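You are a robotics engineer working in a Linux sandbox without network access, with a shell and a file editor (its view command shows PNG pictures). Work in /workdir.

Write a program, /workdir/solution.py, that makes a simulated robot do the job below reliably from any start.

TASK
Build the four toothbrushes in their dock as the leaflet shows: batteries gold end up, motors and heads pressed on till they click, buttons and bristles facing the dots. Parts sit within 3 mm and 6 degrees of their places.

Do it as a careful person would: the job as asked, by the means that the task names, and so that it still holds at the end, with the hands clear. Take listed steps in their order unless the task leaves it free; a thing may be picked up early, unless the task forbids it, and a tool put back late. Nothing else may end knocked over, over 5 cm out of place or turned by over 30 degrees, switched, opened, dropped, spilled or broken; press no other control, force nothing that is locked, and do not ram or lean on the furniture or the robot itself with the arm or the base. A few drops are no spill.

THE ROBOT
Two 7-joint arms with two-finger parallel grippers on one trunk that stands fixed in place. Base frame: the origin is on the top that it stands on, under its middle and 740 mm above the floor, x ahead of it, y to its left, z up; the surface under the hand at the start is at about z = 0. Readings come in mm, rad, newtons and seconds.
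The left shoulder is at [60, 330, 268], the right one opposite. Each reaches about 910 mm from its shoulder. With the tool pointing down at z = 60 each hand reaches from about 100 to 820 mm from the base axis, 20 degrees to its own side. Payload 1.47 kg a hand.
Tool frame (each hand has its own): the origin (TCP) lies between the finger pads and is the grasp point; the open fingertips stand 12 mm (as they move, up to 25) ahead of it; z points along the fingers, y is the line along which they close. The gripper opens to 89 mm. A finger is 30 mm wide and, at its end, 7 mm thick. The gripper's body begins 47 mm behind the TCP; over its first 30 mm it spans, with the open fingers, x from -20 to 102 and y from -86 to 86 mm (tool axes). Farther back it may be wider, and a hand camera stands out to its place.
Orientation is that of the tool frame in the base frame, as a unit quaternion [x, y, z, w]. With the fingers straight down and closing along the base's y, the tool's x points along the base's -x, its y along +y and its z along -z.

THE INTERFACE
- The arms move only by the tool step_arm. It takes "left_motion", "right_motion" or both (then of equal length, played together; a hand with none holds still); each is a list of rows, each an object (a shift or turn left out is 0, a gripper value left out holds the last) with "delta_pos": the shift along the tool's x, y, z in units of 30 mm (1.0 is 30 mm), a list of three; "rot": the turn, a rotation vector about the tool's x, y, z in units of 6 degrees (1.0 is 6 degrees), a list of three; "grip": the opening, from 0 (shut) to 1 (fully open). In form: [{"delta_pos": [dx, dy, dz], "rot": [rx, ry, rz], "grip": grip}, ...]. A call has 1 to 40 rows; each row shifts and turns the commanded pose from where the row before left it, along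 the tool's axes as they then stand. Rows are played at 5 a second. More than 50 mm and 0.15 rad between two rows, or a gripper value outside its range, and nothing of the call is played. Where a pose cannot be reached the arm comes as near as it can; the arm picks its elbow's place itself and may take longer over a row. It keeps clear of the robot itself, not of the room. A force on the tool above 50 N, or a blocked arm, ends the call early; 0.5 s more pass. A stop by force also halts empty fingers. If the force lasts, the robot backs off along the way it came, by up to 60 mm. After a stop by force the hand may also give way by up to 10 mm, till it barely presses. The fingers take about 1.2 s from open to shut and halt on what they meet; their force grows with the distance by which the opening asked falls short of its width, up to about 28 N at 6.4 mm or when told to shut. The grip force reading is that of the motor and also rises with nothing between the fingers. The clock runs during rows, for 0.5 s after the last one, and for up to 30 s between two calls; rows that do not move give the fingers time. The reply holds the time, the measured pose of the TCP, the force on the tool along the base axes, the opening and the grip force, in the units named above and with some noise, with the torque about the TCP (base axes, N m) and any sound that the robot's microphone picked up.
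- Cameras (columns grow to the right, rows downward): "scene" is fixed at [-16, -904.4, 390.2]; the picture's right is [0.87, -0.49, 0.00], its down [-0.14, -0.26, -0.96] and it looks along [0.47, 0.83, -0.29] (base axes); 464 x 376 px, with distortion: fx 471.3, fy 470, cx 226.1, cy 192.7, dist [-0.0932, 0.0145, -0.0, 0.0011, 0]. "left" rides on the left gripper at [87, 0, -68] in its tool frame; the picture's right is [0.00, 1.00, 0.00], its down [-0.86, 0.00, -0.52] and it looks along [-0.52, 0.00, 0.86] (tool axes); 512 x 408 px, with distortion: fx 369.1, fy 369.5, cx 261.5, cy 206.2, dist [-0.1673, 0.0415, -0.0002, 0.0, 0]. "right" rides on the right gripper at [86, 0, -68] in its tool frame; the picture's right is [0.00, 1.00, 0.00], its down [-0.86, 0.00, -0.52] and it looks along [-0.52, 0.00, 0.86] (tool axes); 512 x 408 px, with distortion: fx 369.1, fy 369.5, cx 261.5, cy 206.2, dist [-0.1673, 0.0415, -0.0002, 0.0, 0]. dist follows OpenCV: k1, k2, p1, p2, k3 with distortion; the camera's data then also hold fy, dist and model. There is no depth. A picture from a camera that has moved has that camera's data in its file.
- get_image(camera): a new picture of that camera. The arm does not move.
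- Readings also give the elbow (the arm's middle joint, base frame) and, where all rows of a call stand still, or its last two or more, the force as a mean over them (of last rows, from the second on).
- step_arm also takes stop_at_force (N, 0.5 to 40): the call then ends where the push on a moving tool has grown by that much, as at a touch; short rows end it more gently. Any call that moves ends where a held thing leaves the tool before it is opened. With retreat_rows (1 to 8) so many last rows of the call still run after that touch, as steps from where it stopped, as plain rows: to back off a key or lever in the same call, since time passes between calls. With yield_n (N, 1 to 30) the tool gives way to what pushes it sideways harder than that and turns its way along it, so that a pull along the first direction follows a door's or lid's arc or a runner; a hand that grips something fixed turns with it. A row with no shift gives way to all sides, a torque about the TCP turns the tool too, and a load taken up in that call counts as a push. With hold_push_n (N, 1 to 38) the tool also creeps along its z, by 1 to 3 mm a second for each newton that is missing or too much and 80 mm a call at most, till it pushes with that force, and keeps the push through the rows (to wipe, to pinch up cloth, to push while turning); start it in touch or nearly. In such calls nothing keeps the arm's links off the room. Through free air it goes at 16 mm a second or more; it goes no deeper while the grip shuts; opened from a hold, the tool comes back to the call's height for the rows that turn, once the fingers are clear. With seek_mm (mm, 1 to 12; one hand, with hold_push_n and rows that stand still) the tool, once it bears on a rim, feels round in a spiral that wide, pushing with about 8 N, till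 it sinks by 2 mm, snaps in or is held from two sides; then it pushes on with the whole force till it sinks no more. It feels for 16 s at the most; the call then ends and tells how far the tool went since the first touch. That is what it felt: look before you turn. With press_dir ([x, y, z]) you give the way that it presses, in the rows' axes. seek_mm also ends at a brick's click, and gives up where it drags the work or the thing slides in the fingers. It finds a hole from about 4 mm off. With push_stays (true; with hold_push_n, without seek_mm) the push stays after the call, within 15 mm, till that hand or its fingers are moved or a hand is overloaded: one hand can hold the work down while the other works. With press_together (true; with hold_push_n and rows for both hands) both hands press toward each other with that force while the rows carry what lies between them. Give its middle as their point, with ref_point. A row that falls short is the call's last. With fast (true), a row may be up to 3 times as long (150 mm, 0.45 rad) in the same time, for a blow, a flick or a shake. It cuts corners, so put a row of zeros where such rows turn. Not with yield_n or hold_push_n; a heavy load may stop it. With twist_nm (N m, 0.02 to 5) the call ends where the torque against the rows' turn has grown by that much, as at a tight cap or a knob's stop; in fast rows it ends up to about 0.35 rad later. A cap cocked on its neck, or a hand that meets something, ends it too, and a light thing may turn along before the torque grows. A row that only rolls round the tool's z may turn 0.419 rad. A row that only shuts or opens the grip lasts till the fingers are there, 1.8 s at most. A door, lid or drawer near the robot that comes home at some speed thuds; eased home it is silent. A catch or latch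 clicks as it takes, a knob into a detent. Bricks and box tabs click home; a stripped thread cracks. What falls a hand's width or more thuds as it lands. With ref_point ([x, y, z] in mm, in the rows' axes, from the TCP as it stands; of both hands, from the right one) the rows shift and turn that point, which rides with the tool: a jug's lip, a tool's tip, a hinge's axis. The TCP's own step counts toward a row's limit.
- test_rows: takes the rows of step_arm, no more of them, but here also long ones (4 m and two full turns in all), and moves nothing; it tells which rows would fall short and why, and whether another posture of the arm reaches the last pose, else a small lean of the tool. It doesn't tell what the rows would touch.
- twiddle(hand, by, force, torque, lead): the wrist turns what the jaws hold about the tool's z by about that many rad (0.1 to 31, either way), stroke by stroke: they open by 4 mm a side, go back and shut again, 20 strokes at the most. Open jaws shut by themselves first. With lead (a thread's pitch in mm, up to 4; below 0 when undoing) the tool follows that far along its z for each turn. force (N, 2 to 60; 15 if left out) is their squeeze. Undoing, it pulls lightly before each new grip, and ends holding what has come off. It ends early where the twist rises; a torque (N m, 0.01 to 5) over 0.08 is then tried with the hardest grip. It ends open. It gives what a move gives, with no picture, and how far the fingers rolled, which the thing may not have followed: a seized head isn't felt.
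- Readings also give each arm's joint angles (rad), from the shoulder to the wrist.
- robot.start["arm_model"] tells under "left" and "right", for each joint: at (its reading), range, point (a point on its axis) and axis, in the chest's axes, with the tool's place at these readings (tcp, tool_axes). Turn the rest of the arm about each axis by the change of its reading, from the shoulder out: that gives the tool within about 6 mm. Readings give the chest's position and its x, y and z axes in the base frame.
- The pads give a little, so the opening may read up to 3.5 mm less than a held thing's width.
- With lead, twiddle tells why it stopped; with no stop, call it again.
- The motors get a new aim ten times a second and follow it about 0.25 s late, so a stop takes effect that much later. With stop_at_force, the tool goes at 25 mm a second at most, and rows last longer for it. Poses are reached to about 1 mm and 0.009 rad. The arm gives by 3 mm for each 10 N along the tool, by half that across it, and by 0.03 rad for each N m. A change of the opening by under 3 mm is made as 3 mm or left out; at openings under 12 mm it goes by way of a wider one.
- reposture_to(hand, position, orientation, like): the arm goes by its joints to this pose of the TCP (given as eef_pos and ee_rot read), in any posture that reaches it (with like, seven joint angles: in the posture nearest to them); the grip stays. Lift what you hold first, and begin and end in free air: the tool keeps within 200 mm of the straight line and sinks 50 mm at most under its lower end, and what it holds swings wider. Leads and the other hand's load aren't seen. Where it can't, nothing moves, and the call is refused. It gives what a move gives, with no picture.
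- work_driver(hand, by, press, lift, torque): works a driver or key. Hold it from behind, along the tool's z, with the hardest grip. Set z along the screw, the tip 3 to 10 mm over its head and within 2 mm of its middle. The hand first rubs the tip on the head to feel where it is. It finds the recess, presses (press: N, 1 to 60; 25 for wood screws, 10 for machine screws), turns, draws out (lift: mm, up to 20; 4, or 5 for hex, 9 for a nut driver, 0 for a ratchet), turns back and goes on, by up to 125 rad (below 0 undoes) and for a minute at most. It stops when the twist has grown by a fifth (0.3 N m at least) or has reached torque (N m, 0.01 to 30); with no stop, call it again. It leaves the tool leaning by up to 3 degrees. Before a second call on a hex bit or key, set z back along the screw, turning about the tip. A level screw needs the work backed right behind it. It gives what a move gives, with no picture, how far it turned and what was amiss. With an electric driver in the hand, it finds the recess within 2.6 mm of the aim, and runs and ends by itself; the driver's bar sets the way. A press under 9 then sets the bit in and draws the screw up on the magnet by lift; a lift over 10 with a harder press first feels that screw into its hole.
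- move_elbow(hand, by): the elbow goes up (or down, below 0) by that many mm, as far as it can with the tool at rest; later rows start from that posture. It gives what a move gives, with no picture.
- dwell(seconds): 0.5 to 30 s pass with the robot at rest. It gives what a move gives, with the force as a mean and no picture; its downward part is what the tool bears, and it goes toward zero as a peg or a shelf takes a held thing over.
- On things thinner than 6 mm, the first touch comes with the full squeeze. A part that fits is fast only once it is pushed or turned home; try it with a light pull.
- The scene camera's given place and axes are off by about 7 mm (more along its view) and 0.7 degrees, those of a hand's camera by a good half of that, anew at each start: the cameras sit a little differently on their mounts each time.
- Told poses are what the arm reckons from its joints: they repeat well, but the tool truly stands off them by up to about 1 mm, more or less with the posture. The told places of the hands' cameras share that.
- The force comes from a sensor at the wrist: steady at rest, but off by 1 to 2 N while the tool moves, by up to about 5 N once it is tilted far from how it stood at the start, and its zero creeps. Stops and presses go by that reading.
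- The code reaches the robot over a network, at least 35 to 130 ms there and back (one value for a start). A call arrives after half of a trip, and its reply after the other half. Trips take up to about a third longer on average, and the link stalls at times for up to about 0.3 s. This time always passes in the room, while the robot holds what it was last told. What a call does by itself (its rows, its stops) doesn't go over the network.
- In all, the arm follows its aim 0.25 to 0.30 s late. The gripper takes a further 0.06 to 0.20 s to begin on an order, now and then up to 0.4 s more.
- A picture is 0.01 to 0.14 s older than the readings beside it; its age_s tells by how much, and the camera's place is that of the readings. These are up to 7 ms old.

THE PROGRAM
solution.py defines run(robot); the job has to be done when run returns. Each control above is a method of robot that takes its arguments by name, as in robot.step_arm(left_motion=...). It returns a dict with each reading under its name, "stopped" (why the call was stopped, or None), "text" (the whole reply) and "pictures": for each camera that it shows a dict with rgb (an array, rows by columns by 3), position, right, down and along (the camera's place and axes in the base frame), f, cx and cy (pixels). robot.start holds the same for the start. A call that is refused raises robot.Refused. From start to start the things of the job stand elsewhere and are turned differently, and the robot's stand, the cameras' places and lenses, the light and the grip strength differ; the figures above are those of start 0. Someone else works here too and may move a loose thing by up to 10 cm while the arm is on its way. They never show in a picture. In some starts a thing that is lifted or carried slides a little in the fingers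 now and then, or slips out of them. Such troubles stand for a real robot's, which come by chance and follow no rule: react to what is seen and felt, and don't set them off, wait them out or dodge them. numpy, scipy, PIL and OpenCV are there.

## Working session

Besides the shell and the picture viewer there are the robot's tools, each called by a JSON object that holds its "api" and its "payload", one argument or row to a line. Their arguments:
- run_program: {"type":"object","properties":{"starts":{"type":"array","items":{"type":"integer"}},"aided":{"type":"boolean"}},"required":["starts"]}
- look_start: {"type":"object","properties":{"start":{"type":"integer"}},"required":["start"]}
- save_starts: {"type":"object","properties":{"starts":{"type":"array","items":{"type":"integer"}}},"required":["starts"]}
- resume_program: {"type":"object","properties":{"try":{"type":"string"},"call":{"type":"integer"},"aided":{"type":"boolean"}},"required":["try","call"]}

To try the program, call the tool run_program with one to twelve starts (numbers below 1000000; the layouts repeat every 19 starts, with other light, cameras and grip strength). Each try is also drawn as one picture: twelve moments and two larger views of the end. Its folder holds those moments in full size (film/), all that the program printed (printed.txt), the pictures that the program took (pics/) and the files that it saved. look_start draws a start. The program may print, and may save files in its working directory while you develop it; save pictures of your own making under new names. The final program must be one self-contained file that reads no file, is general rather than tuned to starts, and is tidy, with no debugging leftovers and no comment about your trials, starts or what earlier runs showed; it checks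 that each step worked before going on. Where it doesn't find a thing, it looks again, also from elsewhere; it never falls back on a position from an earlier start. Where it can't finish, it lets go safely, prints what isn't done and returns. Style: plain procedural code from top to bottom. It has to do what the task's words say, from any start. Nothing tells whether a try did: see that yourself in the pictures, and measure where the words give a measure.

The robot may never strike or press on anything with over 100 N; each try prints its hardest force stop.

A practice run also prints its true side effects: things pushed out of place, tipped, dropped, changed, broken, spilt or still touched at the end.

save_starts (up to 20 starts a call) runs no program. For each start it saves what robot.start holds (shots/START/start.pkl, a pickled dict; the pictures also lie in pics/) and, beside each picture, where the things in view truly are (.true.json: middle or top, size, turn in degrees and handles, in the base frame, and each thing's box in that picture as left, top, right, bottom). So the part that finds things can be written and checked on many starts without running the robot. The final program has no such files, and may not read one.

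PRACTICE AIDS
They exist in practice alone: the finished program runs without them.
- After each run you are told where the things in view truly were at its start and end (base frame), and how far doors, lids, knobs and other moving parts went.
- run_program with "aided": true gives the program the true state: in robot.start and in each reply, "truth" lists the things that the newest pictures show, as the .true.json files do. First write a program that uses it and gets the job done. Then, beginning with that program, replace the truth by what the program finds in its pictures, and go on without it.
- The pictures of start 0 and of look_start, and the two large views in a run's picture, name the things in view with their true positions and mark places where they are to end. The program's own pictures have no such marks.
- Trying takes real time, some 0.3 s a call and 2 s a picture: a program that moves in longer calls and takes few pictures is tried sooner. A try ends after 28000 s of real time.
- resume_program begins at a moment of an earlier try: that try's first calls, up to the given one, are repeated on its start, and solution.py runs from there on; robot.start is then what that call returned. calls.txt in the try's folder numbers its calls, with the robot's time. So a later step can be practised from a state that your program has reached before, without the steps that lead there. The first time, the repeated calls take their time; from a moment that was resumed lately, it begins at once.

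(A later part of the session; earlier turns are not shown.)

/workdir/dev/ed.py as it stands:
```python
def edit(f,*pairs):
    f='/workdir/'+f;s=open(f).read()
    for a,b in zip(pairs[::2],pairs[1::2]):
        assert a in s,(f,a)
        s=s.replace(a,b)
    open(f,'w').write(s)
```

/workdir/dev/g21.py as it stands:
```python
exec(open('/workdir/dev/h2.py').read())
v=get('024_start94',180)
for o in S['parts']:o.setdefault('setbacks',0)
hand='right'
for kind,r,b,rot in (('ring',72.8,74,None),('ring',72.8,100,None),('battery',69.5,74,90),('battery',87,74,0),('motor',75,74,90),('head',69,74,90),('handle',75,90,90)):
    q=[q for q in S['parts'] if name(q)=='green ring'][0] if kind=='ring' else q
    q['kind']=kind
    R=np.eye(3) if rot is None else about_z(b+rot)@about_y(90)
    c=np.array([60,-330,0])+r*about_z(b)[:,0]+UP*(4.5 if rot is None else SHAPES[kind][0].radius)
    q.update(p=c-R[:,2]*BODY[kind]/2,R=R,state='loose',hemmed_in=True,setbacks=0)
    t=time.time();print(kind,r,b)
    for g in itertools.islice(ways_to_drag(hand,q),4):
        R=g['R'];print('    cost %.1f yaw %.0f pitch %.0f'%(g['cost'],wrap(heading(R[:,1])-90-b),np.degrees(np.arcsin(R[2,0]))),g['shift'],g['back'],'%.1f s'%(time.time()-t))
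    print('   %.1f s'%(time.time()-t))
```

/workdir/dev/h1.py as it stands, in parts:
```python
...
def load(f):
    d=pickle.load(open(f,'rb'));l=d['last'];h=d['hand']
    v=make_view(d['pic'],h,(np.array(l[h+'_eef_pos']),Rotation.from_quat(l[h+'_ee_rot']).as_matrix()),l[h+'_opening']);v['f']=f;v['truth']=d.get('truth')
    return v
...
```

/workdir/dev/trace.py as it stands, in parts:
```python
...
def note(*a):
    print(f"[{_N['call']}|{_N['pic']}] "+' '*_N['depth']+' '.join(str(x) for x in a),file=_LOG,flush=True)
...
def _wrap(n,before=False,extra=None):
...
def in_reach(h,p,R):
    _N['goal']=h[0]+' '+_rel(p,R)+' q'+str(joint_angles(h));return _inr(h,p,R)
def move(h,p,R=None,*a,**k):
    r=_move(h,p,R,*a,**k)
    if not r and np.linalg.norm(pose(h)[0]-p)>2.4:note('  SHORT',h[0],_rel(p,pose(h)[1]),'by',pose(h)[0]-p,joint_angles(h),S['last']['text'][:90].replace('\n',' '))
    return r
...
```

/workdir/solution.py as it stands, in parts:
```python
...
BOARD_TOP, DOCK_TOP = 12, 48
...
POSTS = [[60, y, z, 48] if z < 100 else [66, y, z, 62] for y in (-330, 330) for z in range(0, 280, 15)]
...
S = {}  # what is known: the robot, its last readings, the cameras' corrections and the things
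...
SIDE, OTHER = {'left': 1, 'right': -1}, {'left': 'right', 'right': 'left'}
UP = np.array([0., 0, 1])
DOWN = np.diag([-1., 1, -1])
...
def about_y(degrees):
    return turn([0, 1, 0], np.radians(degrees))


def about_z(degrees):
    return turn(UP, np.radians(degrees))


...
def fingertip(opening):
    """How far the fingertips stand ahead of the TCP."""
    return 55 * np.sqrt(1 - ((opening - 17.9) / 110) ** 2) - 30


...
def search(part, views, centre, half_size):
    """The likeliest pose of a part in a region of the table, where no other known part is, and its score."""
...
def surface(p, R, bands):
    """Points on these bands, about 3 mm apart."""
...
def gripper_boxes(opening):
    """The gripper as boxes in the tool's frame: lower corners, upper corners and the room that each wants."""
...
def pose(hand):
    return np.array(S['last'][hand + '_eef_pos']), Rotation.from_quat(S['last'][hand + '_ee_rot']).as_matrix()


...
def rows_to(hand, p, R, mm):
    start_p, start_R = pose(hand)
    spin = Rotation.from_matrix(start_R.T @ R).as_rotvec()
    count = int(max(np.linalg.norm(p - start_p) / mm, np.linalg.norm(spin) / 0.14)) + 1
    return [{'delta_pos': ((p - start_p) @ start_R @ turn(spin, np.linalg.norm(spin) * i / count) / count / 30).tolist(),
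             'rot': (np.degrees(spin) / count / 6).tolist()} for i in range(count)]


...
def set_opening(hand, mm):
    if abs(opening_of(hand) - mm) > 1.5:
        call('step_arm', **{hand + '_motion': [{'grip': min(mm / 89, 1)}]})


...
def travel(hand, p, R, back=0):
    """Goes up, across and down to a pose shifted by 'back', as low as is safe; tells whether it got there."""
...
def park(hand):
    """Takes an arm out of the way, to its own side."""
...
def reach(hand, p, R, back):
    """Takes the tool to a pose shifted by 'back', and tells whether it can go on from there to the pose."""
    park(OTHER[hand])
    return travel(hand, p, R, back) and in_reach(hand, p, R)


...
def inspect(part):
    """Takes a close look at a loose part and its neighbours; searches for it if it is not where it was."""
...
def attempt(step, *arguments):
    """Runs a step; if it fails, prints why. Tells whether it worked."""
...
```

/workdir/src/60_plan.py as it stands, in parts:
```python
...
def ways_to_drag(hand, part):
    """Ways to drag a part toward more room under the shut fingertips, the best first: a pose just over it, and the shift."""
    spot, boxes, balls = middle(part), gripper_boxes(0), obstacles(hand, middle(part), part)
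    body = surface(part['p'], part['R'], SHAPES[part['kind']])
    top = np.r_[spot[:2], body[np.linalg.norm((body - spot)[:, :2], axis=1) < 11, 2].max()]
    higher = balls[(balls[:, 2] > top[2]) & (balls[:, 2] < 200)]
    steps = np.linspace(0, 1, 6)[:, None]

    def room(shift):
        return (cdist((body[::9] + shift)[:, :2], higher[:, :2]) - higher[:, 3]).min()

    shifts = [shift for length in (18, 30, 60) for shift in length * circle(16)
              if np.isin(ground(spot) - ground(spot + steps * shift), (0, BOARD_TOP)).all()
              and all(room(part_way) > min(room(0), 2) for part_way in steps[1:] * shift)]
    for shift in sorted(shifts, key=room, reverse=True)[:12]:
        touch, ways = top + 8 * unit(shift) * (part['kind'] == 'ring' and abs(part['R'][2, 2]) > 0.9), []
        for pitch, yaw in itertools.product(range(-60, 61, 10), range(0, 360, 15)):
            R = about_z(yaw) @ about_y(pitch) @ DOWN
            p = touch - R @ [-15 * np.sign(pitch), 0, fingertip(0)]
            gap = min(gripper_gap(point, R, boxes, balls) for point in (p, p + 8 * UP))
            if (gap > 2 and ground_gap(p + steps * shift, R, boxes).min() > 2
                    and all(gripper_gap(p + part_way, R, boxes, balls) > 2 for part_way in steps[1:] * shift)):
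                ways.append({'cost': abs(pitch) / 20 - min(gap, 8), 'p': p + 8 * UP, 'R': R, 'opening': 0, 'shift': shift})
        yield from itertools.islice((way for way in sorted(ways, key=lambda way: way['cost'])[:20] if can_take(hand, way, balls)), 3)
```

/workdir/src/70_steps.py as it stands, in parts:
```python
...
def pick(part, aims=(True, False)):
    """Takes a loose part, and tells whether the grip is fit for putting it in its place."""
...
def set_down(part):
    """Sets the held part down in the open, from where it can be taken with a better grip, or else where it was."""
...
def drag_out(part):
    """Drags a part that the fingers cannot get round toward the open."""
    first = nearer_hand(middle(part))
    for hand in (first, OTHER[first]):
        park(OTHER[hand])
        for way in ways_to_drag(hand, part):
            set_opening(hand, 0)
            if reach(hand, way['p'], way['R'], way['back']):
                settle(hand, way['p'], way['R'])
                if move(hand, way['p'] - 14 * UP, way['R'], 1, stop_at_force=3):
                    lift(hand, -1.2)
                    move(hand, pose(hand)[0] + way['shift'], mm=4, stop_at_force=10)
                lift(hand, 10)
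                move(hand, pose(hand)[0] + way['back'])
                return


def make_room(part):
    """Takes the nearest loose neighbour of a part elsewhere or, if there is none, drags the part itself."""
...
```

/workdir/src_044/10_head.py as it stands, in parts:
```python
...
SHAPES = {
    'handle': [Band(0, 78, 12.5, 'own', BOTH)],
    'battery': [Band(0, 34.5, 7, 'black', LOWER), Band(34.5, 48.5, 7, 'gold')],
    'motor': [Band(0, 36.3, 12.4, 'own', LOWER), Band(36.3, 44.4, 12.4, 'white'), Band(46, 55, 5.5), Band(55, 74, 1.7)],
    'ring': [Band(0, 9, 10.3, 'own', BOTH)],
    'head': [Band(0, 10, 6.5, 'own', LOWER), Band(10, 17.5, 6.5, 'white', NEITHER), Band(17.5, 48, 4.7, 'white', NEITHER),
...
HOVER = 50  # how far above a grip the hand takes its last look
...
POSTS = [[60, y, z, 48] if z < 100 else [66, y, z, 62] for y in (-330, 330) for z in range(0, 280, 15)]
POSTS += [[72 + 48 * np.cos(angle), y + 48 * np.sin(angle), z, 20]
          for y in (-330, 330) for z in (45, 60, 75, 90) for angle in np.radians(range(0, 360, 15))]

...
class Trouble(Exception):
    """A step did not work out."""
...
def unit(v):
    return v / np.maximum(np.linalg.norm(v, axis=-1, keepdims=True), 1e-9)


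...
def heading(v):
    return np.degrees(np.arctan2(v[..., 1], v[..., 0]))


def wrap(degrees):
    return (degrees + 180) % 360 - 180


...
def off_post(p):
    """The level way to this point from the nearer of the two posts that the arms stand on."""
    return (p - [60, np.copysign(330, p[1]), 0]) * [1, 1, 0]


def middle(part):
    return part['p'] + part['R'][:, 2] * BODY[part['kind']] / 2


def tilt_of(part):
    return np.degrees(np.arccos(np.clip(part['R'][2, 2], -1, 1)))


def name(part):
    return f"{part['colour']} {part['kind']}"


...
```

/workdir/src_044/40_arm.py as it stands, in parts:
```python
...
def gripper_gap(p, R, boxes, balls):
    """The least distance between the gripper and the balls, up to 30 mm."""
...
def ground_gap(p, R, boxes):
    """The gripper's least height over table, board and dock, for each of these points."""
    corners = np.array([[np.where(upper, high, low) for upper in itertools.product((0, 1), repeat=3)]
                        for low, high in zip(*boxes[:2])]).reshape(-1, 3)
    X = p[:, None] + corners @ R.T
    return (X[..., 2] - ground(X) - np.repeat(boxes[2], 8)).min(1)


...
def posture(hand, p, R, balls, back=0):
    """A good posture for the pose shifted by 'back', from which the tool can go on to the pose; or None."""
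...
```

```bash
cd /workdir && cat > dev/probe.py <<'E'

# ---- development: maps the room round the post
import re,json
def run(robot):
    S.update(robot=robot, last=robot.start, model=robot.start['arm_model'], chest=np.array(robot.start['chest position']),
             mount={hand: np.zeros(6) for hand in SIDE}, white={}, parts=[], cloths=[], decoys=[], held=None, at_work={})
    S.update(dock=(np.array([280., 20, DOCK_TOP]), np.eye(3)), board=(np.array([312., 20, BOARD_TOP]), np.eye(3)),leaflet=(np.array([460., 0, 0]), np.eye(3)))
    out=[];hand='right';post=np.array([60.,-330,0]);shown=0
    def at(b,r,z,pitch,op,yaw=0):
        R=about_z(b+yaw+180*(pitch<0))@about_y(pitch)@DOWN
        return post+r*about_z(b)[:,0]+z*UP-R@[-15*np.sign(pitch),0,fingertip(op)],R
    for b in (74,105):
      for first,pitches in ((60,(45,52,60,67,75)),(-35,(-25,-32,-40))):
        p,R=at(b,125,40,first,0)
        park('left')
        if not travel(hand,p,R,30*UP):print('no way',b,first);continue
        for op in (0,36,89):
            set_opening(hand,op)
            for pitch in pitches:
                res=[]
                for z in (2,6,10,15,25,40,60):
                    p,R=at(b,106,z,pitch,op)
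                    rows=rows_to(hand,p,R,100);n=len(rows)
                    rows+=[{'delta_pos':(-about_z(b)[:,0]@R*1.2/30).tolist()}]*(40-n)
                    t=robot.test_rows(right_motion=rows)['text']
                    m=re.search(r'rows? (\d+)',t)
                    if shown<4 and 'every row' not in t:print(n,t[:500]);shown+=1
                    r=106-1.2*(40-n) if 'every row' in t else 106-1.2*(int(m.group(1))-1-n) if m else -1
                    res.append(r*(-1 if 'every row' in t else 1));out.append((b,op,pitch,z,r,t[:300]))
                print(b,op,pitch,np.round(res,1))
    json.dump(out,open('probe.json','w'))
    park(hand)
E
cat src/*.py dev/probe.py > solution.py
```

```text
(no output)
```

{"api": "run_program", "payload": {
  "starts": [18],
  "aided": true
}}

```text
start 18: the program ran to its end; ended at 72 s after 196 calls; force stops 0; side effects: none; picture: runs/046_start18/film.png
truly, at the start (base frame, mm): blue brush handle middle [297.0, 353.0, 51.0], turned -24.0 degrees; toothbrush battery middle [247.0, 216.0, 37.0], turned -32.0 degrees; yellow name ring middle [259.0, -390.0, 17.0], turned -118.0 degrees; pink brush handle middle [377.0, 44.0, 51.0], turned -73.0 degrees; orange brush handle middle [388.0, 492.0, 12.0], turned 176.0 degrees; purple name ring middle [258.0, -222.0, 17.0], turned -94.0 degrees; teal brush handle middle [409.0, 250.0, 51.0], turned 104.0 degrees; toothbrush battery middle [267.0, 396.0, 37.0], turned -90.0 degrees; blue brush motor middle [495.0, -213.0, 13.0], turned 15.0 degrees; blue brush head middle [310.0, -294.0, 50.0], turned -90.0 degrees; pink brush motor middle [456.0, -360.0, 24.0], turned 168.0 degrees; pink brush head middle [310.0, -170.0, 50.0], turned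 -90.0 degrees; orange brush motor middle [469.0, -158.0, 24.0], turned 150.0 degrees; orange brush head middle [310.0, -356.0, 50.0], turned -90.0 degrees; teal brush motor middle [357.0, -389.0, 24.0], turned 178.0 degrees; teal brush head middle [310.0, -232.0, 50.0], turned -90.0 degrees
truly, at the end (base frame, mm): blue brush handle middle [297.0, 353.0, 51.0], turned -24.0 degrees; toothbrush battery middle [247.0, 216.0, 37.0], turned -32.0 degrees; yellow name ring middle [259.0, -390.0, 17.0], turned -118.0 degrees; pink brush handle middle [377.0, 44.0, 51.0], turned -73.0 degrees; orange brush handle middle [388.0, 492.0, 12.0], turned 176.0 degrees; purple name ring middle [258.0, -222.0, 17.0], turned -94.0 degrees; teal brush handle middle [409.0, 250.0, 51.0], turned 104.0 degrees; toothbrush battery middle [267.0, 396.0, 37.0], turned -90.0 degrees; blue brush motor middle [495.0, -213.0, 13.0], turned 15.0 degrees; blue brush head middle [310.0, -294.0, 50.0], turned -90.0 degrees; pink brush motor middle [456.0, -360.0, 24.0], turned 168.0 degrees; pink brush head middle [310.0, -170.0, 50.0], turned -90.0 degrees; orange brush motor middle [469.0, -158.0, 24.0], turned 150.0 degrees; orange brush head middle [310.0, -356.0, 50.0], turned -90.0 degrees; teal brush motor middle [357.0, -389.0, 24.0], turned 178.0 degrees; teal brush head middle [310.0, -232.0, 50.0], turned -90.0 degrees
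2 right hand would fall short: row 17 (row 17: joint 1, 2 at its end (1 is at the shoulder); short by 3.0 mm and 0.0 rad; no clear posture reaches the last pose from here)
74 0 45 [-60.4 -60.4 -60.4 -60.4 -60.4  89.2 -60.4]
1 right hand would fall short: row 27, 28, 29, 30, 31, 32, 33, 34, 35, 36, 37, 38, 39, 40 (row 27: the arm would meet the robot's body; short by 4.0 mm and 0.0 rad; no clear posture reaches the last pose from here)
1 right hand would fall short: row 22, 23, 24, 25, 26, 27, 28, 29, 30, 31, 32, 33, 34, 35, 36, 37, 38, 39, 40 (row 22: the arm would meet the robot's body; short by 4.0 mm and 0.0 rad; no clear posture reaches the last pose from here)
1 right hand would fall short: row 18, 19, 20, 21, 22, 23, 24, 25, 26, 27, 28, 29, 30, 31, 32, 33, 34, 35, 36, 37, 38, 39, 40 (row 18: the arm would meet the robot's body; short by 3.0 mm and 0.0 rad; no clear posture reaches the last pose from here)
74 0 52 [ 76.   82.   86.8  86.8 -59.2 -59.2 -59.2]
74 0 60 [ 76.   82.   83.2  83.2 -59.2 -59.2 -59.2]
74 0 67 [ 77.2  80.8  80.8  80.8 -59.2 -59.2 -59.2]
74 0 75 [-60.4 -60.4 -60.4 -60.4 -60.4 -60.4 -60.4]
74 36 45 [-60.4 -60.4 -60.4 -60.4 -60.4  94.  -60.4]
74 36 52 [ 77.2  83.2  86.8  88.  -59.2 -59.2 -59.2]
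74 36 60 [ 77.2  83.2  84.4  84.4 -59.2 -59.2 -59.2]
74 36 67 [ 77.2  82.   82.   82.  -59.2 -59.2 -59.2]
74 36 75 [-60.4 -60.4 -60.4 -60.4 -60.4 -60.4 -60.4]
74 89 45 [-60.4 -60.4 -60.4 -60.4 -60.4 107.2 107.2]
74 89 52 [ 71.2  77.2  80.8  80.8  80.8 -59.2 -59.2]
74 89 60 [ 71.2  77.2  77.2  77.2  77.2 -59.2 -59.2]
74 89 67 [ 72.4  74.8  74.8  74.8  74.8 -59.2 -59.2]
74 89 75 [-60.4 -60.4 -60.4 -60.4 -60.4 -60.4 -60.4]
74 0 -25 [-60.4 -60.4 -60.4 -60.4 -60.4 -60.4 -60.4]
74 0 -32 [ 84.4  86.8  89.2  92.8 -59.2 -59.2 -59.2]
74 0 -40 [ 82.   85.6  89.2  92.8 -59.2 -59.2 -59.2]
74 36 -25 [-60.4 -60.4 -60.4 -60.4 -60.4 -60.4 -60.4]
74 36 -32 [ 85.6  88.   90.4  94.  -59.2 -59.2 -59.2]
74 36 -40 [ 83.2  86.8  90.4  94.  -59.2 -59.2 -59.2]
74 89 -25 [-60.4 -60.4 -60.4 -60.4 -60.4 -60.4 -60.4]
74 89 -32 [ 79.6  82.   84.4  88.   89.2 -59.2 -59.2]
74 89 -40 [ 77.2  79.6  83.2  86.8  86.8 -59.2 -59.2]
no way 105 60
no way 105 -35
```

```bash
cd /workdir && cat > /tmp/e.py <<'E'
exec(open('dev/ed.py').read())
s=open('src/60_plan.py').read()
i=s.index("    for shift in sorted(shifts, key=room")
s=s[:i]+'''    for shift in sorted(shifts, key=room, reverse=True)[:12]:
        touch, ways = top + 6 * unit(shift) * (part['kind'] == 'ring' and abs(part['R'][2, 2]) > 0.9), []
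        for yaw, lean, spin in itertools.product(range(0, 360, 15), (0, 15, 30, 45, 55), (0, 90, 180, 270)):
            R = about_z(yaw) @ about_y(lean) @ about_z(spin) @ DOWN
            p = touch - R @ (np.sign(R[2].round(2)) * [-15, -7, -fingertip(0)])
            gap = min(gripper_gap(point, R, boxes, balls) for point in (p, p + 8 * UP))
            if gap > 1 and (lean or not spin):
                ways.append({'cost': lean / 20 - min(gap, 8), 'p': p + 8 * UP, 'R': R, 'back': -HOVER * R[:, 2], 'shift': shift})
        yield from itertools.islice(filter(can_do, sorted(ways, key=lambda way: way['cost'])), 3)
'''
s=s.replace('''    shifts = [shift for length''','''    def can_do(way):
        path = way['p'] + np.r_[steps * way['shift'] - 8 * UP, steps * way['back']]
        return (ground_gap(path, way['R'], boxes).min() > 2 and all(gripper_gap(p, way['R'], boxes, balls) > 1 for p in path)
                and posture(hand, way['p'], way['R'], balls, way['back']) is not None)

    shifts = [shift for length''')
open('src/60_plan.py','w').write(s)
edit('src/10_head.py','''POSTS += [[72 + 48 * np.cos(angle), y + 48 * np.sin(angle), z, 20]
          for y in (-330, 330) for z in (45, 60, 75, 90) for angle in np.radians(range(0, 360, 15))]''',
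'''POSTS += [[72 + (68 - radius) * np.cos(angle), y + (68 - radius) * np.sin(angle), z, radius] for y in (-330, 330)
          for z, radius in ((36, 4), (50, 18), (65, 20), (78, 20), (90, 20)) for angle in np.radians(range(0, 360, radius))]''')
E
python3 /tmp/e.py; export OMP_NUM_THREADS=1 OPENBLAS_NUM_THREADS=1; sed -i "s/np.degrees(np.arcsin(R\[2,0\]))),g\['shift'\]/np.degrees(np.arcsin(R[2,0]))),'roll %.0f'%np.degrees(np.arcsin(R[2,1])),g['shift']/" dev/g21.py; time python3 dev/g21.py; python3 - <<'E'
import json
for x in json.load(open('/workdir/runs/046_start18/probe.json'))[:7]:print(x)
E
```

```text
ring 72.8 74
    cost -1.4 yaw 91 pitch 0 roll 55 [ 0. 60.  0.] [10.6  39.56 28.68] 0.7 s
    cost 0.4 yaw 76 pitch 0 roll 55 [ 0. 60.  0.] [20.48 35.47 28.68] 0.7 s
    cost 1.1 yaw 91 pitch 0 roll 45 [ 0. 60.  0.] [ 9.15 34.15 35.36] 0.7 s
    cost 1.3 yaw 76 pitch 0 roll 55 [-22.96  55.43   0.  ] [20.48 35.47 28.68] 1.3 s
   1.3 s
ring 72.8 100
    cost -1.1 yaw -55 pitch -0 roll -45 [-22.96  55.43   0.  ] [-25.    25.    35.36] 0.7 s
    cost 0.1 yaw -40 pitch -0 roll -55 [-22.96  55.43   0.  ] [-35.47  20.48  28.68] 0.8 s
    cost 0.6 yaw -40 pitch -0 roll -45 [-22.96  55.43   0.  ] [-30.62  17.68  35.36] 0.8 s
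    cost -0.8 yaw -55 pitch -0 roll -45 [ 0. 60.  0.] [-25.    25.    35.36] 1.4 s
   1.4 s
battery 69.5 74
   6.6 s
battery 87 74
    cost -5.2 yaw 91 pitch 0 roll 55 [ 0. 60.  0.] [10.6  39.56 28.68] 0.7 s
    cost -4.5 yaw 91 pitch 0 roll 45 [ 0. 60.  0.] [ 9.15 34.15 35.36] 0.7 s
    cost -2.0 yaw 76 pitch 0 roll 55 [ 0. 60.  0.] [20.48 35.47 28.68] 0.7 s
    cost -5.2 yaw 91 pitch 0 roll 55 [22.96 55.43  0.  ] [10.6  39.56 28.68] 1.2 s
   1.2 s
motor 75 74
   6.8 s
head 69 74
   7.6 s
handle 75 90
   6.9 s
[74, 0, 45, 2, 60.4, 'every row is in reach']
[74, 0, 45, 6, 60.4, 'every row is in reach']
[74, 0, 45, 10, 60.4, 'every row is in reach']
[74, 0, 45, 15, 60.4, 'every row is in reach']
[74, 0, 45, 25, 60.4, 'every row is in reach']
[74, 0, 45, 40, 89.2, 'right hand would fall short: row 17 (row 17: joint 1, 2 at its end (1 is at the shoulder); short by 3.0 mm and 0.0 rad; no clear posture reaches the last pose from here)']
[74, 0, 45, 60, 60.4, 'every row is in reach']
real	0m32.641s
user	0m32.314s
sys	0m0.070s
```

```bash
cd /workdir && python3 - <<'E'
s=open('dev/probe.py').read()
i=s.index("    def at(")
s=s[:i]+'''    def at(b,r,z,lean,spin,op):
        R=about_z(b)@about_y(lean)@about_z(spin)@DOWN
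        return post+r*about_z(b)[:,0]+z*UP-R@(np.sign(R[2].round(2))*[-15,-7*(op==0),-fingertip(op)]),R
    for b in (74,55):
      for spin,leans in ((0,(52,60)),(90,(45,55)),(270,(45,55))):
        p,R=at(b,130,40,leans[1],spin,0)
        park('left')
        if not travel(hand,p,R,10*UP):print('no way',b,spin);continue
        set_opening(hand,0)
        for lean in leans:
            for z in (2,9,14,25,40):
                res=[]
                for r in range(96,58,-2):
                    p,R=at(b,r,z,lean,spin,0)
                    t=robot.test_rows(right_motion=rows_to(hand,p,R,30))['text']
                    m=re.search(r'short by ([0-9.]+)',t)
                    gap=gripper_gap(p,R,gripper_boxes(0),np.array(POSTS))
                    res.append(f"{r}:{m.group(1)+('b' if 'body' in t else 'j') if m else 'ok'}({gap:.0f})")
                    if sum('ok' not in x for x in res)>=3:break
                print(b,spin,lean,z,*res[-5:])
    park(hand)
'''
open('dev/probe.py','w').write(s)
E
cat src/*.py dev/probe.py > solution.py
```

```text
(no output)
```

{"api": "run_program", "payload": {
  "starts": [18],
  "aided": true
}}

```text
start 18: the program ran to its end; ended at 184 s after 734 calls; force stops 0; side effects: none; picture: runs/047_start18/film.png
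truly, at the start (base frame, mm): blue brush handle middle [297.0, 353.0, 51.0], turned -24.0 degrees; toothbrush battery middle [247.0, 216.0, 37.0], turned -32.0 degrees; yellow name ring middle [259.0, -390.0, 17.0], turned -118.0 degrees; pink brush handle middle [377.0, 44.0, 51.0], turned -73.0 degrees; orange brush handle middle [388.0, 492.0, 12.0], turned 176.0 degrees; purple name ring middle [258.0, -222.0, 17.0], turned -94.0 degrees; teal brush handle middle [409.0, 250.0, 51.0], turned 104.0 degrees; toothbrush battery middle [267.0, 396.0, 37.0], turned -90.0 degrees; blue brush motor middle [495.0, -213.0, 13.0], turned 15.0 degrees; blue brush head middle [310.0, -294.0, 50.0], turned -90.0 degrees; pink brush motor middle [456.0, -360.0, 24.0], turned 168.0 degrees; pink brush head middle [310.0, -170.0, 50.0], turned -90.0 degrees; orange brush motor middle [469.0, -158.0, 24.0], turned 150.0 degrees; orange brush head middle [310.0, -356.0, 50.0], turned -90.0 degrees; teal brush motor middle [357.0, -389.0, 24.0], turned 178.0 degrees; teal brush head middle [310.0, -232.0, 50.0], turned -90.0 degrees
truly, at the end (base frame, mm): blue brush handle middle [297.0, 353.0, 51.0], turned -24.0 degrees; toothbrush battery middle [247.0, 216.0, 37.0], turned -32.0 degrees; yellow name ring middle [259.0, -390.0, 17.0], turned -118.0 degrees; pink brush handle middle [377.0, 44.0, 51.0], turned -73.0 degrees; orange brush handle middle [388.0, 492.0, 12.0], turned 176.0 degrees; purple name ring middle [258.0, -222.0, 17.0], turned -94.0 degrees; teal brush handle middle [409.0, 250.0, 51.0], turned 104.0 degrees; toothbrush battery middle [267.0, 396.0, 37.0], turned -90.0 degrees; blue brush motor middle [495.0, -213.0, 13.0], turned 15.0 degrees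; blue brush head middle [310.0, -294.0, 50.0], turned -90.0 degrees; pink brush motor middle [456.0, -360.0, 24.0], turned 168.0 degrees; pink brush head middle [310.0, -170.0, 50.0], turned -90.0 degrees; orange brush motor middle [469.0, -158.0, 24.0], turned 150.0 degrees; orange brush head middle [310.0, -356.0, 50.0], turned -90.0 degrees; teal brush motor middle [357.0, -389.0, 24.0], turned 178.0 degrees; teal brush head middle [310.0, -232.0, 50.0], turned -90.0 degrees
2) 78:ok(-0) 76:4.0b(-2) 74:6.0b(-4) 72:9.0b(-4)
74 270 45 25 80:ok(-1) 78:ok(-3) 76:5.0b(-4) 74:8.0b(-4) 72:10.0b(-5)
74 270 45 40 82:ok(1) 80:ok(-1) 78:3.0b(-3) 76:5.0b(-5) 74:7.0b(-7)
74 270 55 2 68:ok(4) 66:ok(3) 64:ok(2) 62:ok(0) 60:19.0b(-2)
74 270 55 9 74:ok(2) 72:ok(1) 70:6.0b(-0) 68:9.0b(-1) 66:12.0b(-3)
74 270 55 14 76:ok(1) 74:ok(-1) 72:4.0b(-3) 70:7.0b(-4) 68:9.0b(-4)
74 270 55 25 80:ok(1) 78:ok(-1) 76:4.0b(-3) 74:5.0b(-4) 72:8.0b(-4)
74 270 55 40 80:ok(1) 78:ok(-1) 76:3.0b(-3) 74:5.0b(-5) 72:7.0b(-7)
55 0 52 2 90:ok(5) 88:ok(3) 86:14.0b(2) 84:16.0b(1) 82:19.0b(-0)
55 0 52 9 96:ok(4) 94:ok(2) 92:5.0b(0) 90:7.0b(-1) 88:10.0b(-2)
55 0 52 14 96:ok(3) 94:ok(1) 92:5.0b(-1) 90:7.0b(-2) 88:10.0b(-4)
55 0 52 25 96:ok(3) 94:ok(1) 92:4.0b(-1) 90:6.0b(-3) 88:9.0b(-5)
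55 0 52 40 96:ok(3) 94:ok(1) 92:4.0b(-1) 90:6.0b(-3) 88:7.0b(-5)
55 0 60 2 86:ok(3) 84:ok(2) 82:14.0b(1) 80:17.0b(0) 78:19.0b(-1)
55 0 60 9 92:ok(2) 90:ok(0) 88:6.0b(-1) 86:9.0b(-3) 84:12.0b(-4)
55 0 60 14 94:ok(5) 92:ok(3) 90:3.0b(2) 88:6.0b(0) 86:8.0b(-2)
55 0 60 25 92:ok(2) 90:ok(1) 88:5.0b(-1) 86:7.0b(-3) 84:9.0b(-5)
55 0 60 40 92:ok(2) 90:ok(0) 88:4.0b(-2) 86:7.0b(-4) 84:9.0b(-6)
55 90 45 2 76:ok(-0) 74:ok(-2) 72:12.0b(-4) 70:18.0b(-6) 68:21.0b(-8)
55 90 45 9 84:ok(4) 82:ok(3) 80:4.0b(2) 78:8.0b(0) 76:11.0b(-1)
55 90 45 14 86:ok(4) 84:ok(2) 82:4.0b(0) 80:5.0b(-2) 78:8.0b(-3)
55 90 45 25 86:ok(1) 84:ok(-1) 82:5.0b(-2) 80:6.0b(-4) 78:9.0b(-4)
55 90 45 40 86:ok(1) 84:ok(-1) 82:4.0b(-3) 80:6.0b(-5) 78:8.0b(-7)
55 90 55 2 72:ok(4) 70:ok(3) 68:16.0b(2) 66:19.0b(0) 64:21.0b(-1)
55 90 55 9 80:ok(4) 78:ok(2) 76:7.0b(1) 74:9.0b(-0) 72:12.0b(-1)
55 90 55 14 82:ok(4) 80:ok(2) 78:4.0b(-0) 76:7.0b(-2) 74:8.0b(-4)
55 90 55 25 84:ok(1) 82:ok(-1) 80:5.0b(-3) 78:7.0b(-4) 76:9.0b(-4)
55 90 55 40 84:ok(1) 82:ok(-1) 80:4.0b(-3) 78:7.0b(-5) 76:8.0b(-7)
55 270 45 2 78:ok(2) 76:ok(-0) 74:8.0b(-2) 72:17.0b(-4) 70:19.0b(-6)
55 270 45 9 84:ok(4) 82:ok(3) 80:7.0b(2) 78:10.0b(0) 76:11.0b(-1)
55 270 45 14 86:ok(4) 84:ok(2) 82:4.0b(0) 80:6.0b(-2) 78:9.0b(-3)
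55 270 45 25 88:ok(3) 86:ok(1) 84:3.0b(-1) 82:5.0b(-2) 80:7.0b(-4)
55 270 45 40 88:ok(3) 86:ok(1) 84:3.0b(-1) 82:4.0b(-3) 80:7.0b(-5)
55 270 55 2 74:ok(6) 72:ok(4) 70:15.0b(3) 68:17.0b(2) 66:20.0b(0)
55 270 55 9 82:ok(5) 80:ok(4) 78:5.0b(2) 76:7.0b(1) 74:10.0b(-0)
55 270 55 14 82:ok(4) 80:ok(2) 78:5.0b(-0) 76:7.0b(-2) 74:11.0b(-4)
55 270 55 25 86:ok(3) 84:ok(1) 82:3.0b(-1) 80:6.0b(-3) 78:7.0b(-4)
55 270 55 40 84:ok(1) 82:ok(-1) 80:5.0b(-3) 78:6.0b(-5) 76:9.0b(-7)
```

```bash
cd /workdir && cat > /tmp/e.py <<'E'
exec(open('dev/ed.py').read())
edit('src/10_head.py','''[[72 + (68 - radius) * np.cos(angle), y + (68 - radius) * np.sin(angle), z, radius]''','''[[72 + (69 - radius) * np.cos(angle), y + (69 - radius) * np.sin(angle), z, radius]''','((36, 4), (50, 18),','((34, 3), (48, 15),')
edit('src/60_plan.py',"steps * way['shift'] - 8 * UP","steps * way['shift'] - 5 * UP","(p, p + 8 * UP))","(p, p + 5 * UP))","'p': p + 8 * UP","'p': p + 5 * UP")
edit('src/70_steps.py',"way['p'] - 14 * UP","way['p'] - 11 * UP")
E
python3 /tmp/e.py; cat > dev/corner.py <<'E'

# ---- development: pushes parts against a post and gets them out again
_wrap('drag_out',True)
_spots=free_spots
def corner(part,hand,b):
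    global free_spots
    post=np.array([60.,330*SIDE[hand],0]);out=about_z(-b*SIDE[hand])[:,0]
    inspect(part)
    if np.linalg.norm(off_post(middle(part)))>150:
        pick(part,(False,));free_spots=lambda h,balls:[post+150*out,post+170*out]
        try:set_down(part)
        finally:free_spots=_spots
        inspect(part)
    if np.linalg.norm(off_post(middle(part)))>200:raise Trouble('harness: not near the post')
    out=unit(off_post(middle(part)));r=np.linalg.norm(off_post(middle(part)))
    R=about_z(heading(out))@about_y(60)@DOWN
    body=surface(part['p'],part['R'],SHAPES[part['kind']]);far=((body-post)@out).max()
    def at(r):return post+r*out+2.5*UP-R@[-15,0,fingertip(0)]
    set_opening(hand,0)
    if not reach(hand,at(far+22),R,50*UP):raise Trouble('harness: no way to push')
    move(hand,at(far+22),R,5,stop_at_force=4)
    end=next(x for x in range(76,140,2) if in_reach(hand,at(x),R))
    move(hand,at(end),R,3,stop_at_force=3)
    move(hand,pose(hand)[0]+40*out+20*UP)
    part['p']=part['p']+post+80*out-middle(part)*[1,1,0];part['setbacks']=0
def fetch(part):
    if part['hemmed_in'] and part['setbacks']>2 and part['state']=='loose':make_room(part)
    inspect(part);note('AT r %.1f b %.0f'%(np.linalg.norm(off_post(middle(part))),heading(off_post(middle(part)))),'tilt %.0f axis %.0f'%(tilt_of(part),wrap(heading(part['R'][:,2])-heading(off_post(middle(part))))))
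    pick(part);set_down(part)
_gb=get_bearings
def get_bearings():
    _gb()
    jobs=_JOBS[int(abs(S['robot'].start['left_eef_pos'][0])*10)%len(_JOBS)] if not isinstance(_JOBS,dict) else _JOBS[round(S['dock'][0][0],-1),round(S['dock'][0][1],-1)]
    for who,hand,b in jobs:
        part=next(q for q in S['parts'] if who in name(q)+str(q['hole']));S['at_work']=part
        if b and not attempt(corner,part,hand,b):
            attempt(recover,part);continue
        part['setbacks']=0
        while part['setbacks']<8 and not attempt(fetch,part):
            part['setbacks']+=1;attempt(recover,part)
        note('RESULT',name(part),b,'setbacks',part['setbacks']);print('RESULT',name(part),b,'setbacks',part['setbacks'])
    for q in S['parts']:q['done']=True
E
cat src/*.py dev/trace.py dev/corner.py > solution.py; cat >> solution.py <<'E'
_JOBS={(280,20):[('green ring','right',0),('green ring','right',74),('red ring','right',100),('purple ring','right',60),('battery0','left',80)],
(330,20):[('red ring','right',80),('pink motor','right',85),('battery1','left',70),('blue head','right',85),('teal handle','left',85)],
(330,-30):[('battery2','left',95),('red ring','right',65),('orange motor','right',70),('pink head','right',75),('pink handle','left',75)]}
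E
python3 -m py_compile solution.py && echo ok
```

```text
ok
```

{"api": "run_program", "payload": {
  "starts": [227,225,226],
  "aided": true
}}

```text
start 227: the program ran to its end; ended at 1014 s after 593 calls; force stops 0; side effects: none; picture: runs/048_start227/film.png
truly, at the start (base frame, mm): blue brush handle middle [297.0, 353.0, 51.0], turned -24.0 degrees; toothbrush battery middle [247.0, 216.0, 37.0], turned -32.0 degrees; yellow name ring middle [259.0, -390.0, 17.0], turned -118.0 degrees; pink brush handle middle [377.0, 44.0, 51.0], turned -73.0 degrees; toothbrush battery middle [128.0, 206.0, 7.0], turned -89.0 degrees; green name ring middle [81.0, -256.0, 5.0], turned 146.0 degrees; orange brush handle middle [388.0, 492.0, 12.0], turned 176.0 degrees; toothbrush battery middle [126.0, 257.0, 7.0], turned 88.0 degrees; purple name ring middle [258.0, -222.0, 17.0], turned -94.0 degrees; teal brush handle middle [409.0, 250.0, 51.0], turned 104.0 degrees; toothbrush battery middle [267.0, 396.0, 37.0], turned -90.0 degrees; red name ring middle [42.0, -121.0, 5.0], turned -88.0 degrees; blue brush motor middle [495.0, -213.0, 13.0], turned 15.0 degrees; blue brush head middle [310.0, -294.0, 50.0], turned -90.0 degrees; pink brush motor middle [456.0, -361.0, 24.0], turned 168.0 degrees; pink brush head middle [310.0, -170.0, 50.0], turned -90.0 degrees
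truly, at the end (base frame, mm): blue brush handle middle [297.0, 353.0, 51.0], turned -24.0 degrees; toothbrush battery middle [247.0, 216.0, 37.0], turned -32.0 degrees; pink brush handle middle [377.0, 44.0, 51.0], turned -73.0 degrees; toothbrush battery middle [128.0, 206.0, 7.0], turned -89.0 degrees; orange brush handle middle [388.0, 492.0, 12.0], turned 176.0 degrees; toothbrush battery middle [379.0, 160.0, 19.0], turned -135.0 degrees; teal brush handle middle [409.0, 250.0, 51.0], turned 104.0 degrees; red name ring middle [31.0, -161.0, 5.0], turned 0.0 degrees; blue brush motor middle [495.0, -213.0, 13.0], turned 36.0 degrees; blue brush head middle [310.0, -294.0, 50.0], turned -90.0 degrees; pink brush motor middle [456.0, -361.0, 24.0], turned 168.0 degrees; pink brush head middle [310.0, -170.0, 50.0], turned -90.0 degrees; orange brush motor middle [468.0, -158.0, 24.0], turned 150.0 degrees; orange brush head middle [310.0, -356.0, 50.0], turned -90.0 degrees; teal brush motor middle [357.0, -389.0, 24.0], turned 178.0 degrees; teal brush head middle [310.0, -232.0, 50.0], turned -90.0 degrees
Setback: there is no way to grip the green ring
Setback: there is no way to grip the green ring
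Setback: there is no way to grip the green ring
RESULT green ring 0 setbacks 3
Setback: harness: not near the post
Setback: harness: no way to push
Setback: harness: not near the post
RESULT gold battery 80 setbacks 0
All four toothbrushes are built.

start 225: the program ran to its end; ended at 729 s after 465 calls; force stops 0; side effects: none; picture: runs/048_start225/film.png
truly, at the start (base frame, mm): blue brush handle middle [326.0, 177.0, 51.0], turned 64.0 degrees; toothbrush battery middle [182.0, 203.0, 25.0], turned 157.0 degrees; yellow name ring middle [197.0, -308.0, 10.0], turned -76.0 degrees; pink brush handle middle [494.0, 103.0, 51.0], turned -154.0 degrees; toothbrush battery middle [225.0, 241.0, 37.0], turned -67.0 degrees; green name ring middle [264.0, -388.0, 17.0], turned -112.0 degrees; orange brush handle middle [509.0, 411.0, 51.0], turned -175.0 degrees; toothbrush battery middle [274.0, 219.0, 37.0], turned -150.0 degrees; teal brush handle middle [381.0, 365.0, 51.0], turned 71.0 degrees; toothbrush battery middle [317.0, 396.0, 37.0], turned -90.0 degrees; red name ring middle [245.0, -196.0, 17.0], turned -126.0 degrees; blue brush motor middle [534.0, -236.0, 12.0], turned -4.0 degrees; blue brush head middle [360.0, -294.0, 50.0], turned -90.0 degrees; pink brush motor middle [453.0, -304.0, 25.0], turned -112.0 degrees; pink brush head middle [360.0, -170.0, 50.0], turned -90.0 degrees; orange brush motor middle [466.0, -94.0, 25.0], turned 29.0 degrees
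truly, at the end (base frame, mm): blue brush handle middle [326.0, 177.0, 51.0], turned 64.0 degrees; toothbrush battery middle [182.0, 203.0, 25.0], turned 157.0 degrees; yellow name ring middle [197.0, -308.0, 10.0], turned -76.0 degrees; pink brush handle middle [494.0, 103.0, 51.0], turned -154.0 degrees; toothbrush battery middle [118.0, 172.0, 25.0], turned -157.0 degrees; green name ring middle [264.0, -388.0, 17.0], turned -112.0 degrees; orange brush handle middle [509.0, 411.0, 51.0], turned -175.0 degrees; toothbrush battery middle [274.0, 219.0, 37.0], turned -150.0 degrees; teal brush handle middle [382.0, 365.0, 51.0], turned 71.0 degrees; toothbrush battery middle [317.0, 396.0, 37.0], turned -90.0 degrees; red name ring middle [246.0, -197.0, 17.0], turned -128.0 degrees; blue brush motor middle [534.0, -236.0, 12.0], turned -4.0 degrees; blue brush head middle [360.0, -293.0, 50.0], turned -91.0 degrees; pink brush motor middle [450.0, -303.0, 24.0], turned 161.0 degrees; pink brush head middle [360.0, -170.0, 50.0], turned -90.0 degrees; orange brush motor middle [465.0, -92.0, 24.0], turned 117.0 degrees
Setback: harness: not near the post
Setback: harness: not near the post
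Setback: harness: not near the post
Setback: harness: not near the post
Setback: harness: not near the post
All four toothbrushes are built.

start 226: the program ran to its end; ended at 535 s after 349 calls; force stops 0; side effects: none; picture: runs/048_start226/film.png
truly, at the start (base frame, mm): blue brush handle middle [371.0, 229.0, 51.0], turned 141.0 degrees; toothbrush battery middle [175.0, -97.0, 7.0], turned 90.0 degrees; pink brush handle middle [495.0, 118.0, 51.0], turned 60.0 degrees; toothbrush battery middle [298.0, 160.0, 37.0], turned 143.0 degrees; orange brush handle middle [500.0, 227.0, 51.0], turned 141.0 degrees; toothbrush battery middle [317.0, 284.0, 37.0], turned -90.0 degrees; teal brush handle middle [435.0, 378.0, 51.0], turned 128.0 degrees; toothbrush battery middle [245.0, 185.0, 37.0], turned 96.0 degrees; red name ring middle [249.0, -103.0, 17.0], turned 144.0 degrees; blue brush motor middle [459.0, -157.0, 24.0], turned 87.0 degrees; blue brush head middle [360.0, -344.0, 50.0], turned -90.0 degrees; pink brush motor middle [408.0, -437.0, 24.0], turned 28.0 degrees; pink brush head middle [360.0, -220.0, 50.0], turned -90.0 degrees; orange brush motor middle [470.0, -93.0, 24.0], turned 101.0 degrees; orange brush head middle [360.0, -406.0, 50.0], turned -90.0 degrees; teal brush motor middle [623.0, -424.0, 12.0], turned -20.0 degrees
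truly, at the end (base frame, mm): blue brush handle middle [371.0, 229.0, 51.0], turned 141.0 degrees; toothbrush battery middle [175.0, -97.0, 7.0], turned 90.0 degrees; pink brush handle middle [496.0, 117.0, 51.0], turned 59.0 degrees; toothbrush battery middle [299.0, 160.0, 37.0], turned 144.0 degrees; orange brush handle middle [500.0, 227.0, 51.0], turned 141.0 degrees; toothbrush battery middle [317.0, 284.0, 37.0], turned -90.0 degrees; teal brush handle middle [435.0, 378.0, 51.0], turned 128.0 degrees; toothbrush battery middle [245.0, 185.0, 37.0], turned 96.0 degrees; blue brush motor middle [459.0, -157.0, 24.0], turned 87.0 degrees; blue brush head middle [360.0, -344.0, 50.0], turned -90.0 degrees; pink brush motor middle [408.0, -437.0, 24.0], turned 28.0 degrees; pink brush head middle [360.0, -219.0, 50.0], turned -90.0 degrees; orange brush motor middle [470.0, -95.0, 24.0], turned 101.0 degrees; orange brush head middle [360.0, -406.0, 50.0], turned -90.0 degrees; teal brush motor middle [623.0, -424.0, 12.0], turned -20.0 degrees; teal brush head middle [360.0, -282.0, 50.0], turned -90.0 degrees
Setback: harness: not near the post
Setback: harness: not near the post
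Setback: harness: not near the post
Setback: harness: not near the post
Setback: harness: not near the post
All four toothbrushes are built.
```

```bash
cd /workdir; sed -n '6,75p' runs/048_start227/log.txt | cut -c1-210; sed -n '6,24p' runs/048_start225/log.txt | cut -c1-210
```

```text
[114|27]  refine green ring (view,view,view,view) -> None score 0.72 mid [  79.8 -255.9    4.5] tilt 0 head 0 T[ 1.2 -0.1  0.5] tilt 0 yaw 146.0
[114|27] AT r 76.7 b 75 tilt 0 axis -75
[119|27]  TROUBLE pick there is no way to grip the green ring
[119|27] > recover green ring
[119|27] > inspect green ring
[146|31]  refine green ring (view,view,view,view) -> None score 0.71 mid [  80.  -256.     4.5] tilt 0 head 0 T[1.  0.  0.5] tilt 0 yaw 146.0
[146|31] AT r 76.6 b 75 tilt 0 axis -75
[151|31]  TROUBLE pick there is no way to grip the green ring
[151|31] > recover green ring
[151|31] > inspect green ring
[178|35]  refine green ring (view,view,view,view) -> None score 0.71 mid [  79.8 -255.9    4.5] tilt 0 head 0 T[ 1.2 -0.1  0.5] tilt 0 yaw 146.0
[178|35] AT r 76.7 b 75 tilt 0 axis -75
[183|35]  TROUBLE pick there is no way to grip the green ring
[183|35] > recover green ring
[183|35] > make_room green ring
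[183|35]  > drag_out green ring
[198|35]     stop [83.7, -233.8, 27.4] [-0.4, 0.0, 0.9]  []
[202|35] > inspect green ring
[263|43]  refine green ring (view,view,view,view) -> None score 0.74 mid [  81.2 -205.9    4.4] tilt 0 head 0 T[ 0.8 -0.1  0.6] tilt 0 yaw 148.0
[263|43] AT r 125.9 b 80 tilt 0 axis -80
[273|44]  refine green ring (view) 1 -> None score 0.74 mid [  81.3 -206.1    4.4] tilt 0 head 0 T[0.7 0.1 0.6] tilt 0 yaw 148.0
[273|44]  shows green ring (view) -> 0.56 
[280|44]  close_on right 20.60 -> True 19.5
[281|44] pick green ring -> True right in_hand [13.9  0.  26.2] axis [-28.6   0.  -49.6] cost 4.2 R(yaw -120.0 pitch -30.0) op 19.5
[281|44] > set_down green ring
[283|45]  fit_held green ring view -> None d [-0.  -0.1 -0. ] foot [13.9  0.  26.2] T[ 1.1  0.3 -0.2] tilt 0 yaw 149.0 vs 0
[292|45]  let_go green ring loose -> None [ 380.7 -118.7   11.5] tilt 0.0
[292|45] RESULT green ring 0 setbacks 3
[292|45] > inspect green ring
[305|48]  refine green ring (view,view,view) -> None score 0.62 mid [ 380.9 -118.1   16.4] tilt 0 head 0 T[ 1.1 -0.9  0.6] tilt 0 yaw 89.0
[313|49]  refine green ring (view) 1 -> None score 0.62 mid [ 380.8 -118.    16.4] tilt 0 head 0 T[ 1.2 -1.   0.6] tilt 0 yaw 89.0
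[313|49]  shows green ring (view) -> 0.54 
[320|49]  close_on right 20.60 -> True 19.5
[321|49] pick green ring (False) -> False right in_hand [ 0.   0.  25.8] axis [  0.    0.  -57.3] cost 0.7 R(yaw 0.0 pitch 0.0) op 19.5
[321|49] > set_down green ring
[323|50]  fit_held green ring view -> None d [-0.   0.1 -0. ] foot [ 0.   0.  25.8] T[ 1.4 -0.5 -0.1] tilt 0 yaw 89.0 vs 0
[331|50]  let_go green ring loose -> None [ 381.4 -118.8   11.8] tilt 0.1
[331|50] > inspect green ring
[342|53]  refine green ring (view,view,view) -> None score 0.62 mid [ 381.8 -117.9   16.4] tilt 0 head 0 T[ 1.2 -1.1  0.6] tilt 0 yaw 89.0
[342|53] > recover green ring
[342|53] > inspect red ring
[357|55]  refine red ring (view,view) -> None score 0.48 mid [  41.1 -121.     4.5] tilt 0 head 0 T[ 0.9 -0.   0.5] tilt 0 yaw -88.0
[366|56]  refine red ring (view) 1 -> None score 0.48 mid [  42.1 -121.     4.5] tilt 0 head 0 T[-0.1  0.   0.5] tilt 0 yaw -88.0
[366|56]  shows red ring (view) -> 0.49 
[371|56]  close_on right 20.60 -> True 19.5
[372|56] pick red ring (False) -> False right in_hand [-7.2  0.  28.3] axis [ 14.8   0.  -55.3] cost 2.1 R(yaw 0.0 pitch 15.0) op 19.5
[372|56] > set_down red ring
[374|57]  fit_held red ring view -> None d [ 0.   0.2 -0. ] foot [-7.2  0.  28.3] T[ 0.9  0.4 -0.2] tilt 0 yaw -89.0 vs 0
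[382|57]    stop [30.9, -161.9, 29.1] [-0.3, 0.1, 0.9]  []
[384|57]  let_go red ring loose -> None [  30.9 -162.2   -0.1] tilt 0.1
[384|57] > inspect red ring
[411|60]  refine red ring (view,view,view) -> None score 0.61 mid [  30.  -160.6    4.5] tilt 0 head 0 T[ 1.  -0.4  0.5] tilt 0 yaw 0.0
[412|60] > recover red ring
[412|60] > inspect purple ring
[428|63]  refine purple ring (view,view,view) -> None score 0.55 mid [ 256.9 -221.2   16.5] tilt 0 head 0 T[ 1.1 -0.8  0.5] tilt 0 yaw -94.0
[436|64]  refine purple ring (view) 1 -> None score 0.55 mid [ 257.1 -221.3   16.4] tilt 0 head 0 T[ 0.9 -0.7  0.6] tilt 0 yaw -94.0
[436|64]  shows purple ring (view) -> 0.51 
[443|64]  close_on right 20.60 -> True 20.0
[444|64] pick purple ring (False) -> False right in_hand [ 0.   0.  27.6] axis [  0.    0.  -57.3] cost 0.7 R(yaw 0.0 pitch 0.0) op 20.0
[444|64] > set_down purple ring
[446|65]  fit_held purple ring view -> None d [0. 0. 0.] foot [ 0.   0.  27.6] T[0.4 0.9 0.1] tilt 0 yaw -93.0 vs 0
[447|65]    OPENING 20.0 -> 19.5 28.2
[452|65]    stop [256.7, -221.3, 39.6] [-0.1, 0.5, 1.1]  []
[454|65]  let_go purple ring loose -> None [ 256.7 -221.2   12. ] tilt 0.2
[454|65] > inspect purple ring
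[470|68]  refine purple ring (view,view,view) -> None score 0.54 mid [ 255.5 -220.    16.5] tilt 0 head 0 T[ 1.5 -1.   0.5] tilt 0 yaw -93.0
[470|68] > recover purple ring
[470|68] > inspect gold battery
[506|72]  refine gold battery (view,view,view,view) -> None score 0.43 mid [124.6 257.2   6.6] tilt 92 head 177 T[ 2.1 -0.2  0.4] tilt 90 yaw 88.0
[517|72]   stop [162.8, 214.8, 54.9] [0.2, 0.1, 0.1]  []
[114|28]  refine red ring (view,view,view) -> None score 0.66 mid [ 245.5 -196.3   16.4] tilt 0 head 0 T[-0.5  0.3  0.6] tilt 0 yaw -126.0
[121|29]  refine red ring (view) 1 -> None score 0.66 mid [ 245.2 -196.2   16.4] tilt 0 head 0 T[-0.2  0.2  0.6] tilt 0 yaw -126.0
[121|29]  shows red ring (view) -> 0.59 
[128|29]  close_on right 20.60 -> True 20.4
[129|29] pick red ring (False) -> False right in_hand [ 0.   0.  25.8] axis [  0.    0.  -57.3] cost 0.7 R(yaw 0.0 pitch 0.0) op 20.4
[129|29] > set_down red ring
[131|30]  fit_held red ring view -> None d [ 0.  -0.1  0. ] foot [ 0.   0.  25.8] T[ 0.3 -0.5 -0.5] tilt 0 yaw -127.0 vs 0
[137|30]    stop [245.9, -197.0, 37.8] [0.0, 0.1, 0.8]  []
[139|30]  let_go red ring loose -> None [ 246. -197.   12.] tilt 0.2
[139|30] > inspect red ring
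[150|33]  refine red ring (view,view,view) -> None score 0.66 mid [ 246.2 -197.7   16.4] tilt 0 head 0 T[-0.2  0.7  0.6] tilt 0 yaw -128.0
[150|33] > recover red ring
[150|33] > inspect pink motor
[159|36]  refine pink motor (view,view,view) -> None score 0.60 mid [ 455.1 -290.    23.4] tilt 89 head -108 T[-0.7  0.3  0.4] tilt 90 yaw 161.0
[166|37]  refine pink motor (view) 1 -> None score 0.60 mid [ 454.9 -290.2   23.4] tilt 89 head -109 T[-0.4  0.4  0.3] tilt 90 yaw 161.0
[166|37]  shows pink motor (view) -> 0.46 
[173|37]  close_on right 25 -> True 24.8
[174|37] pick pink motor (False) -> False right in_hand [-5.  -0.  17.8] axis [57.3  0.  -1. ] cost 4.2 R(yaw 71.4 pitch 0.0) op 24.8
[174|37] > set_down pink motor
```

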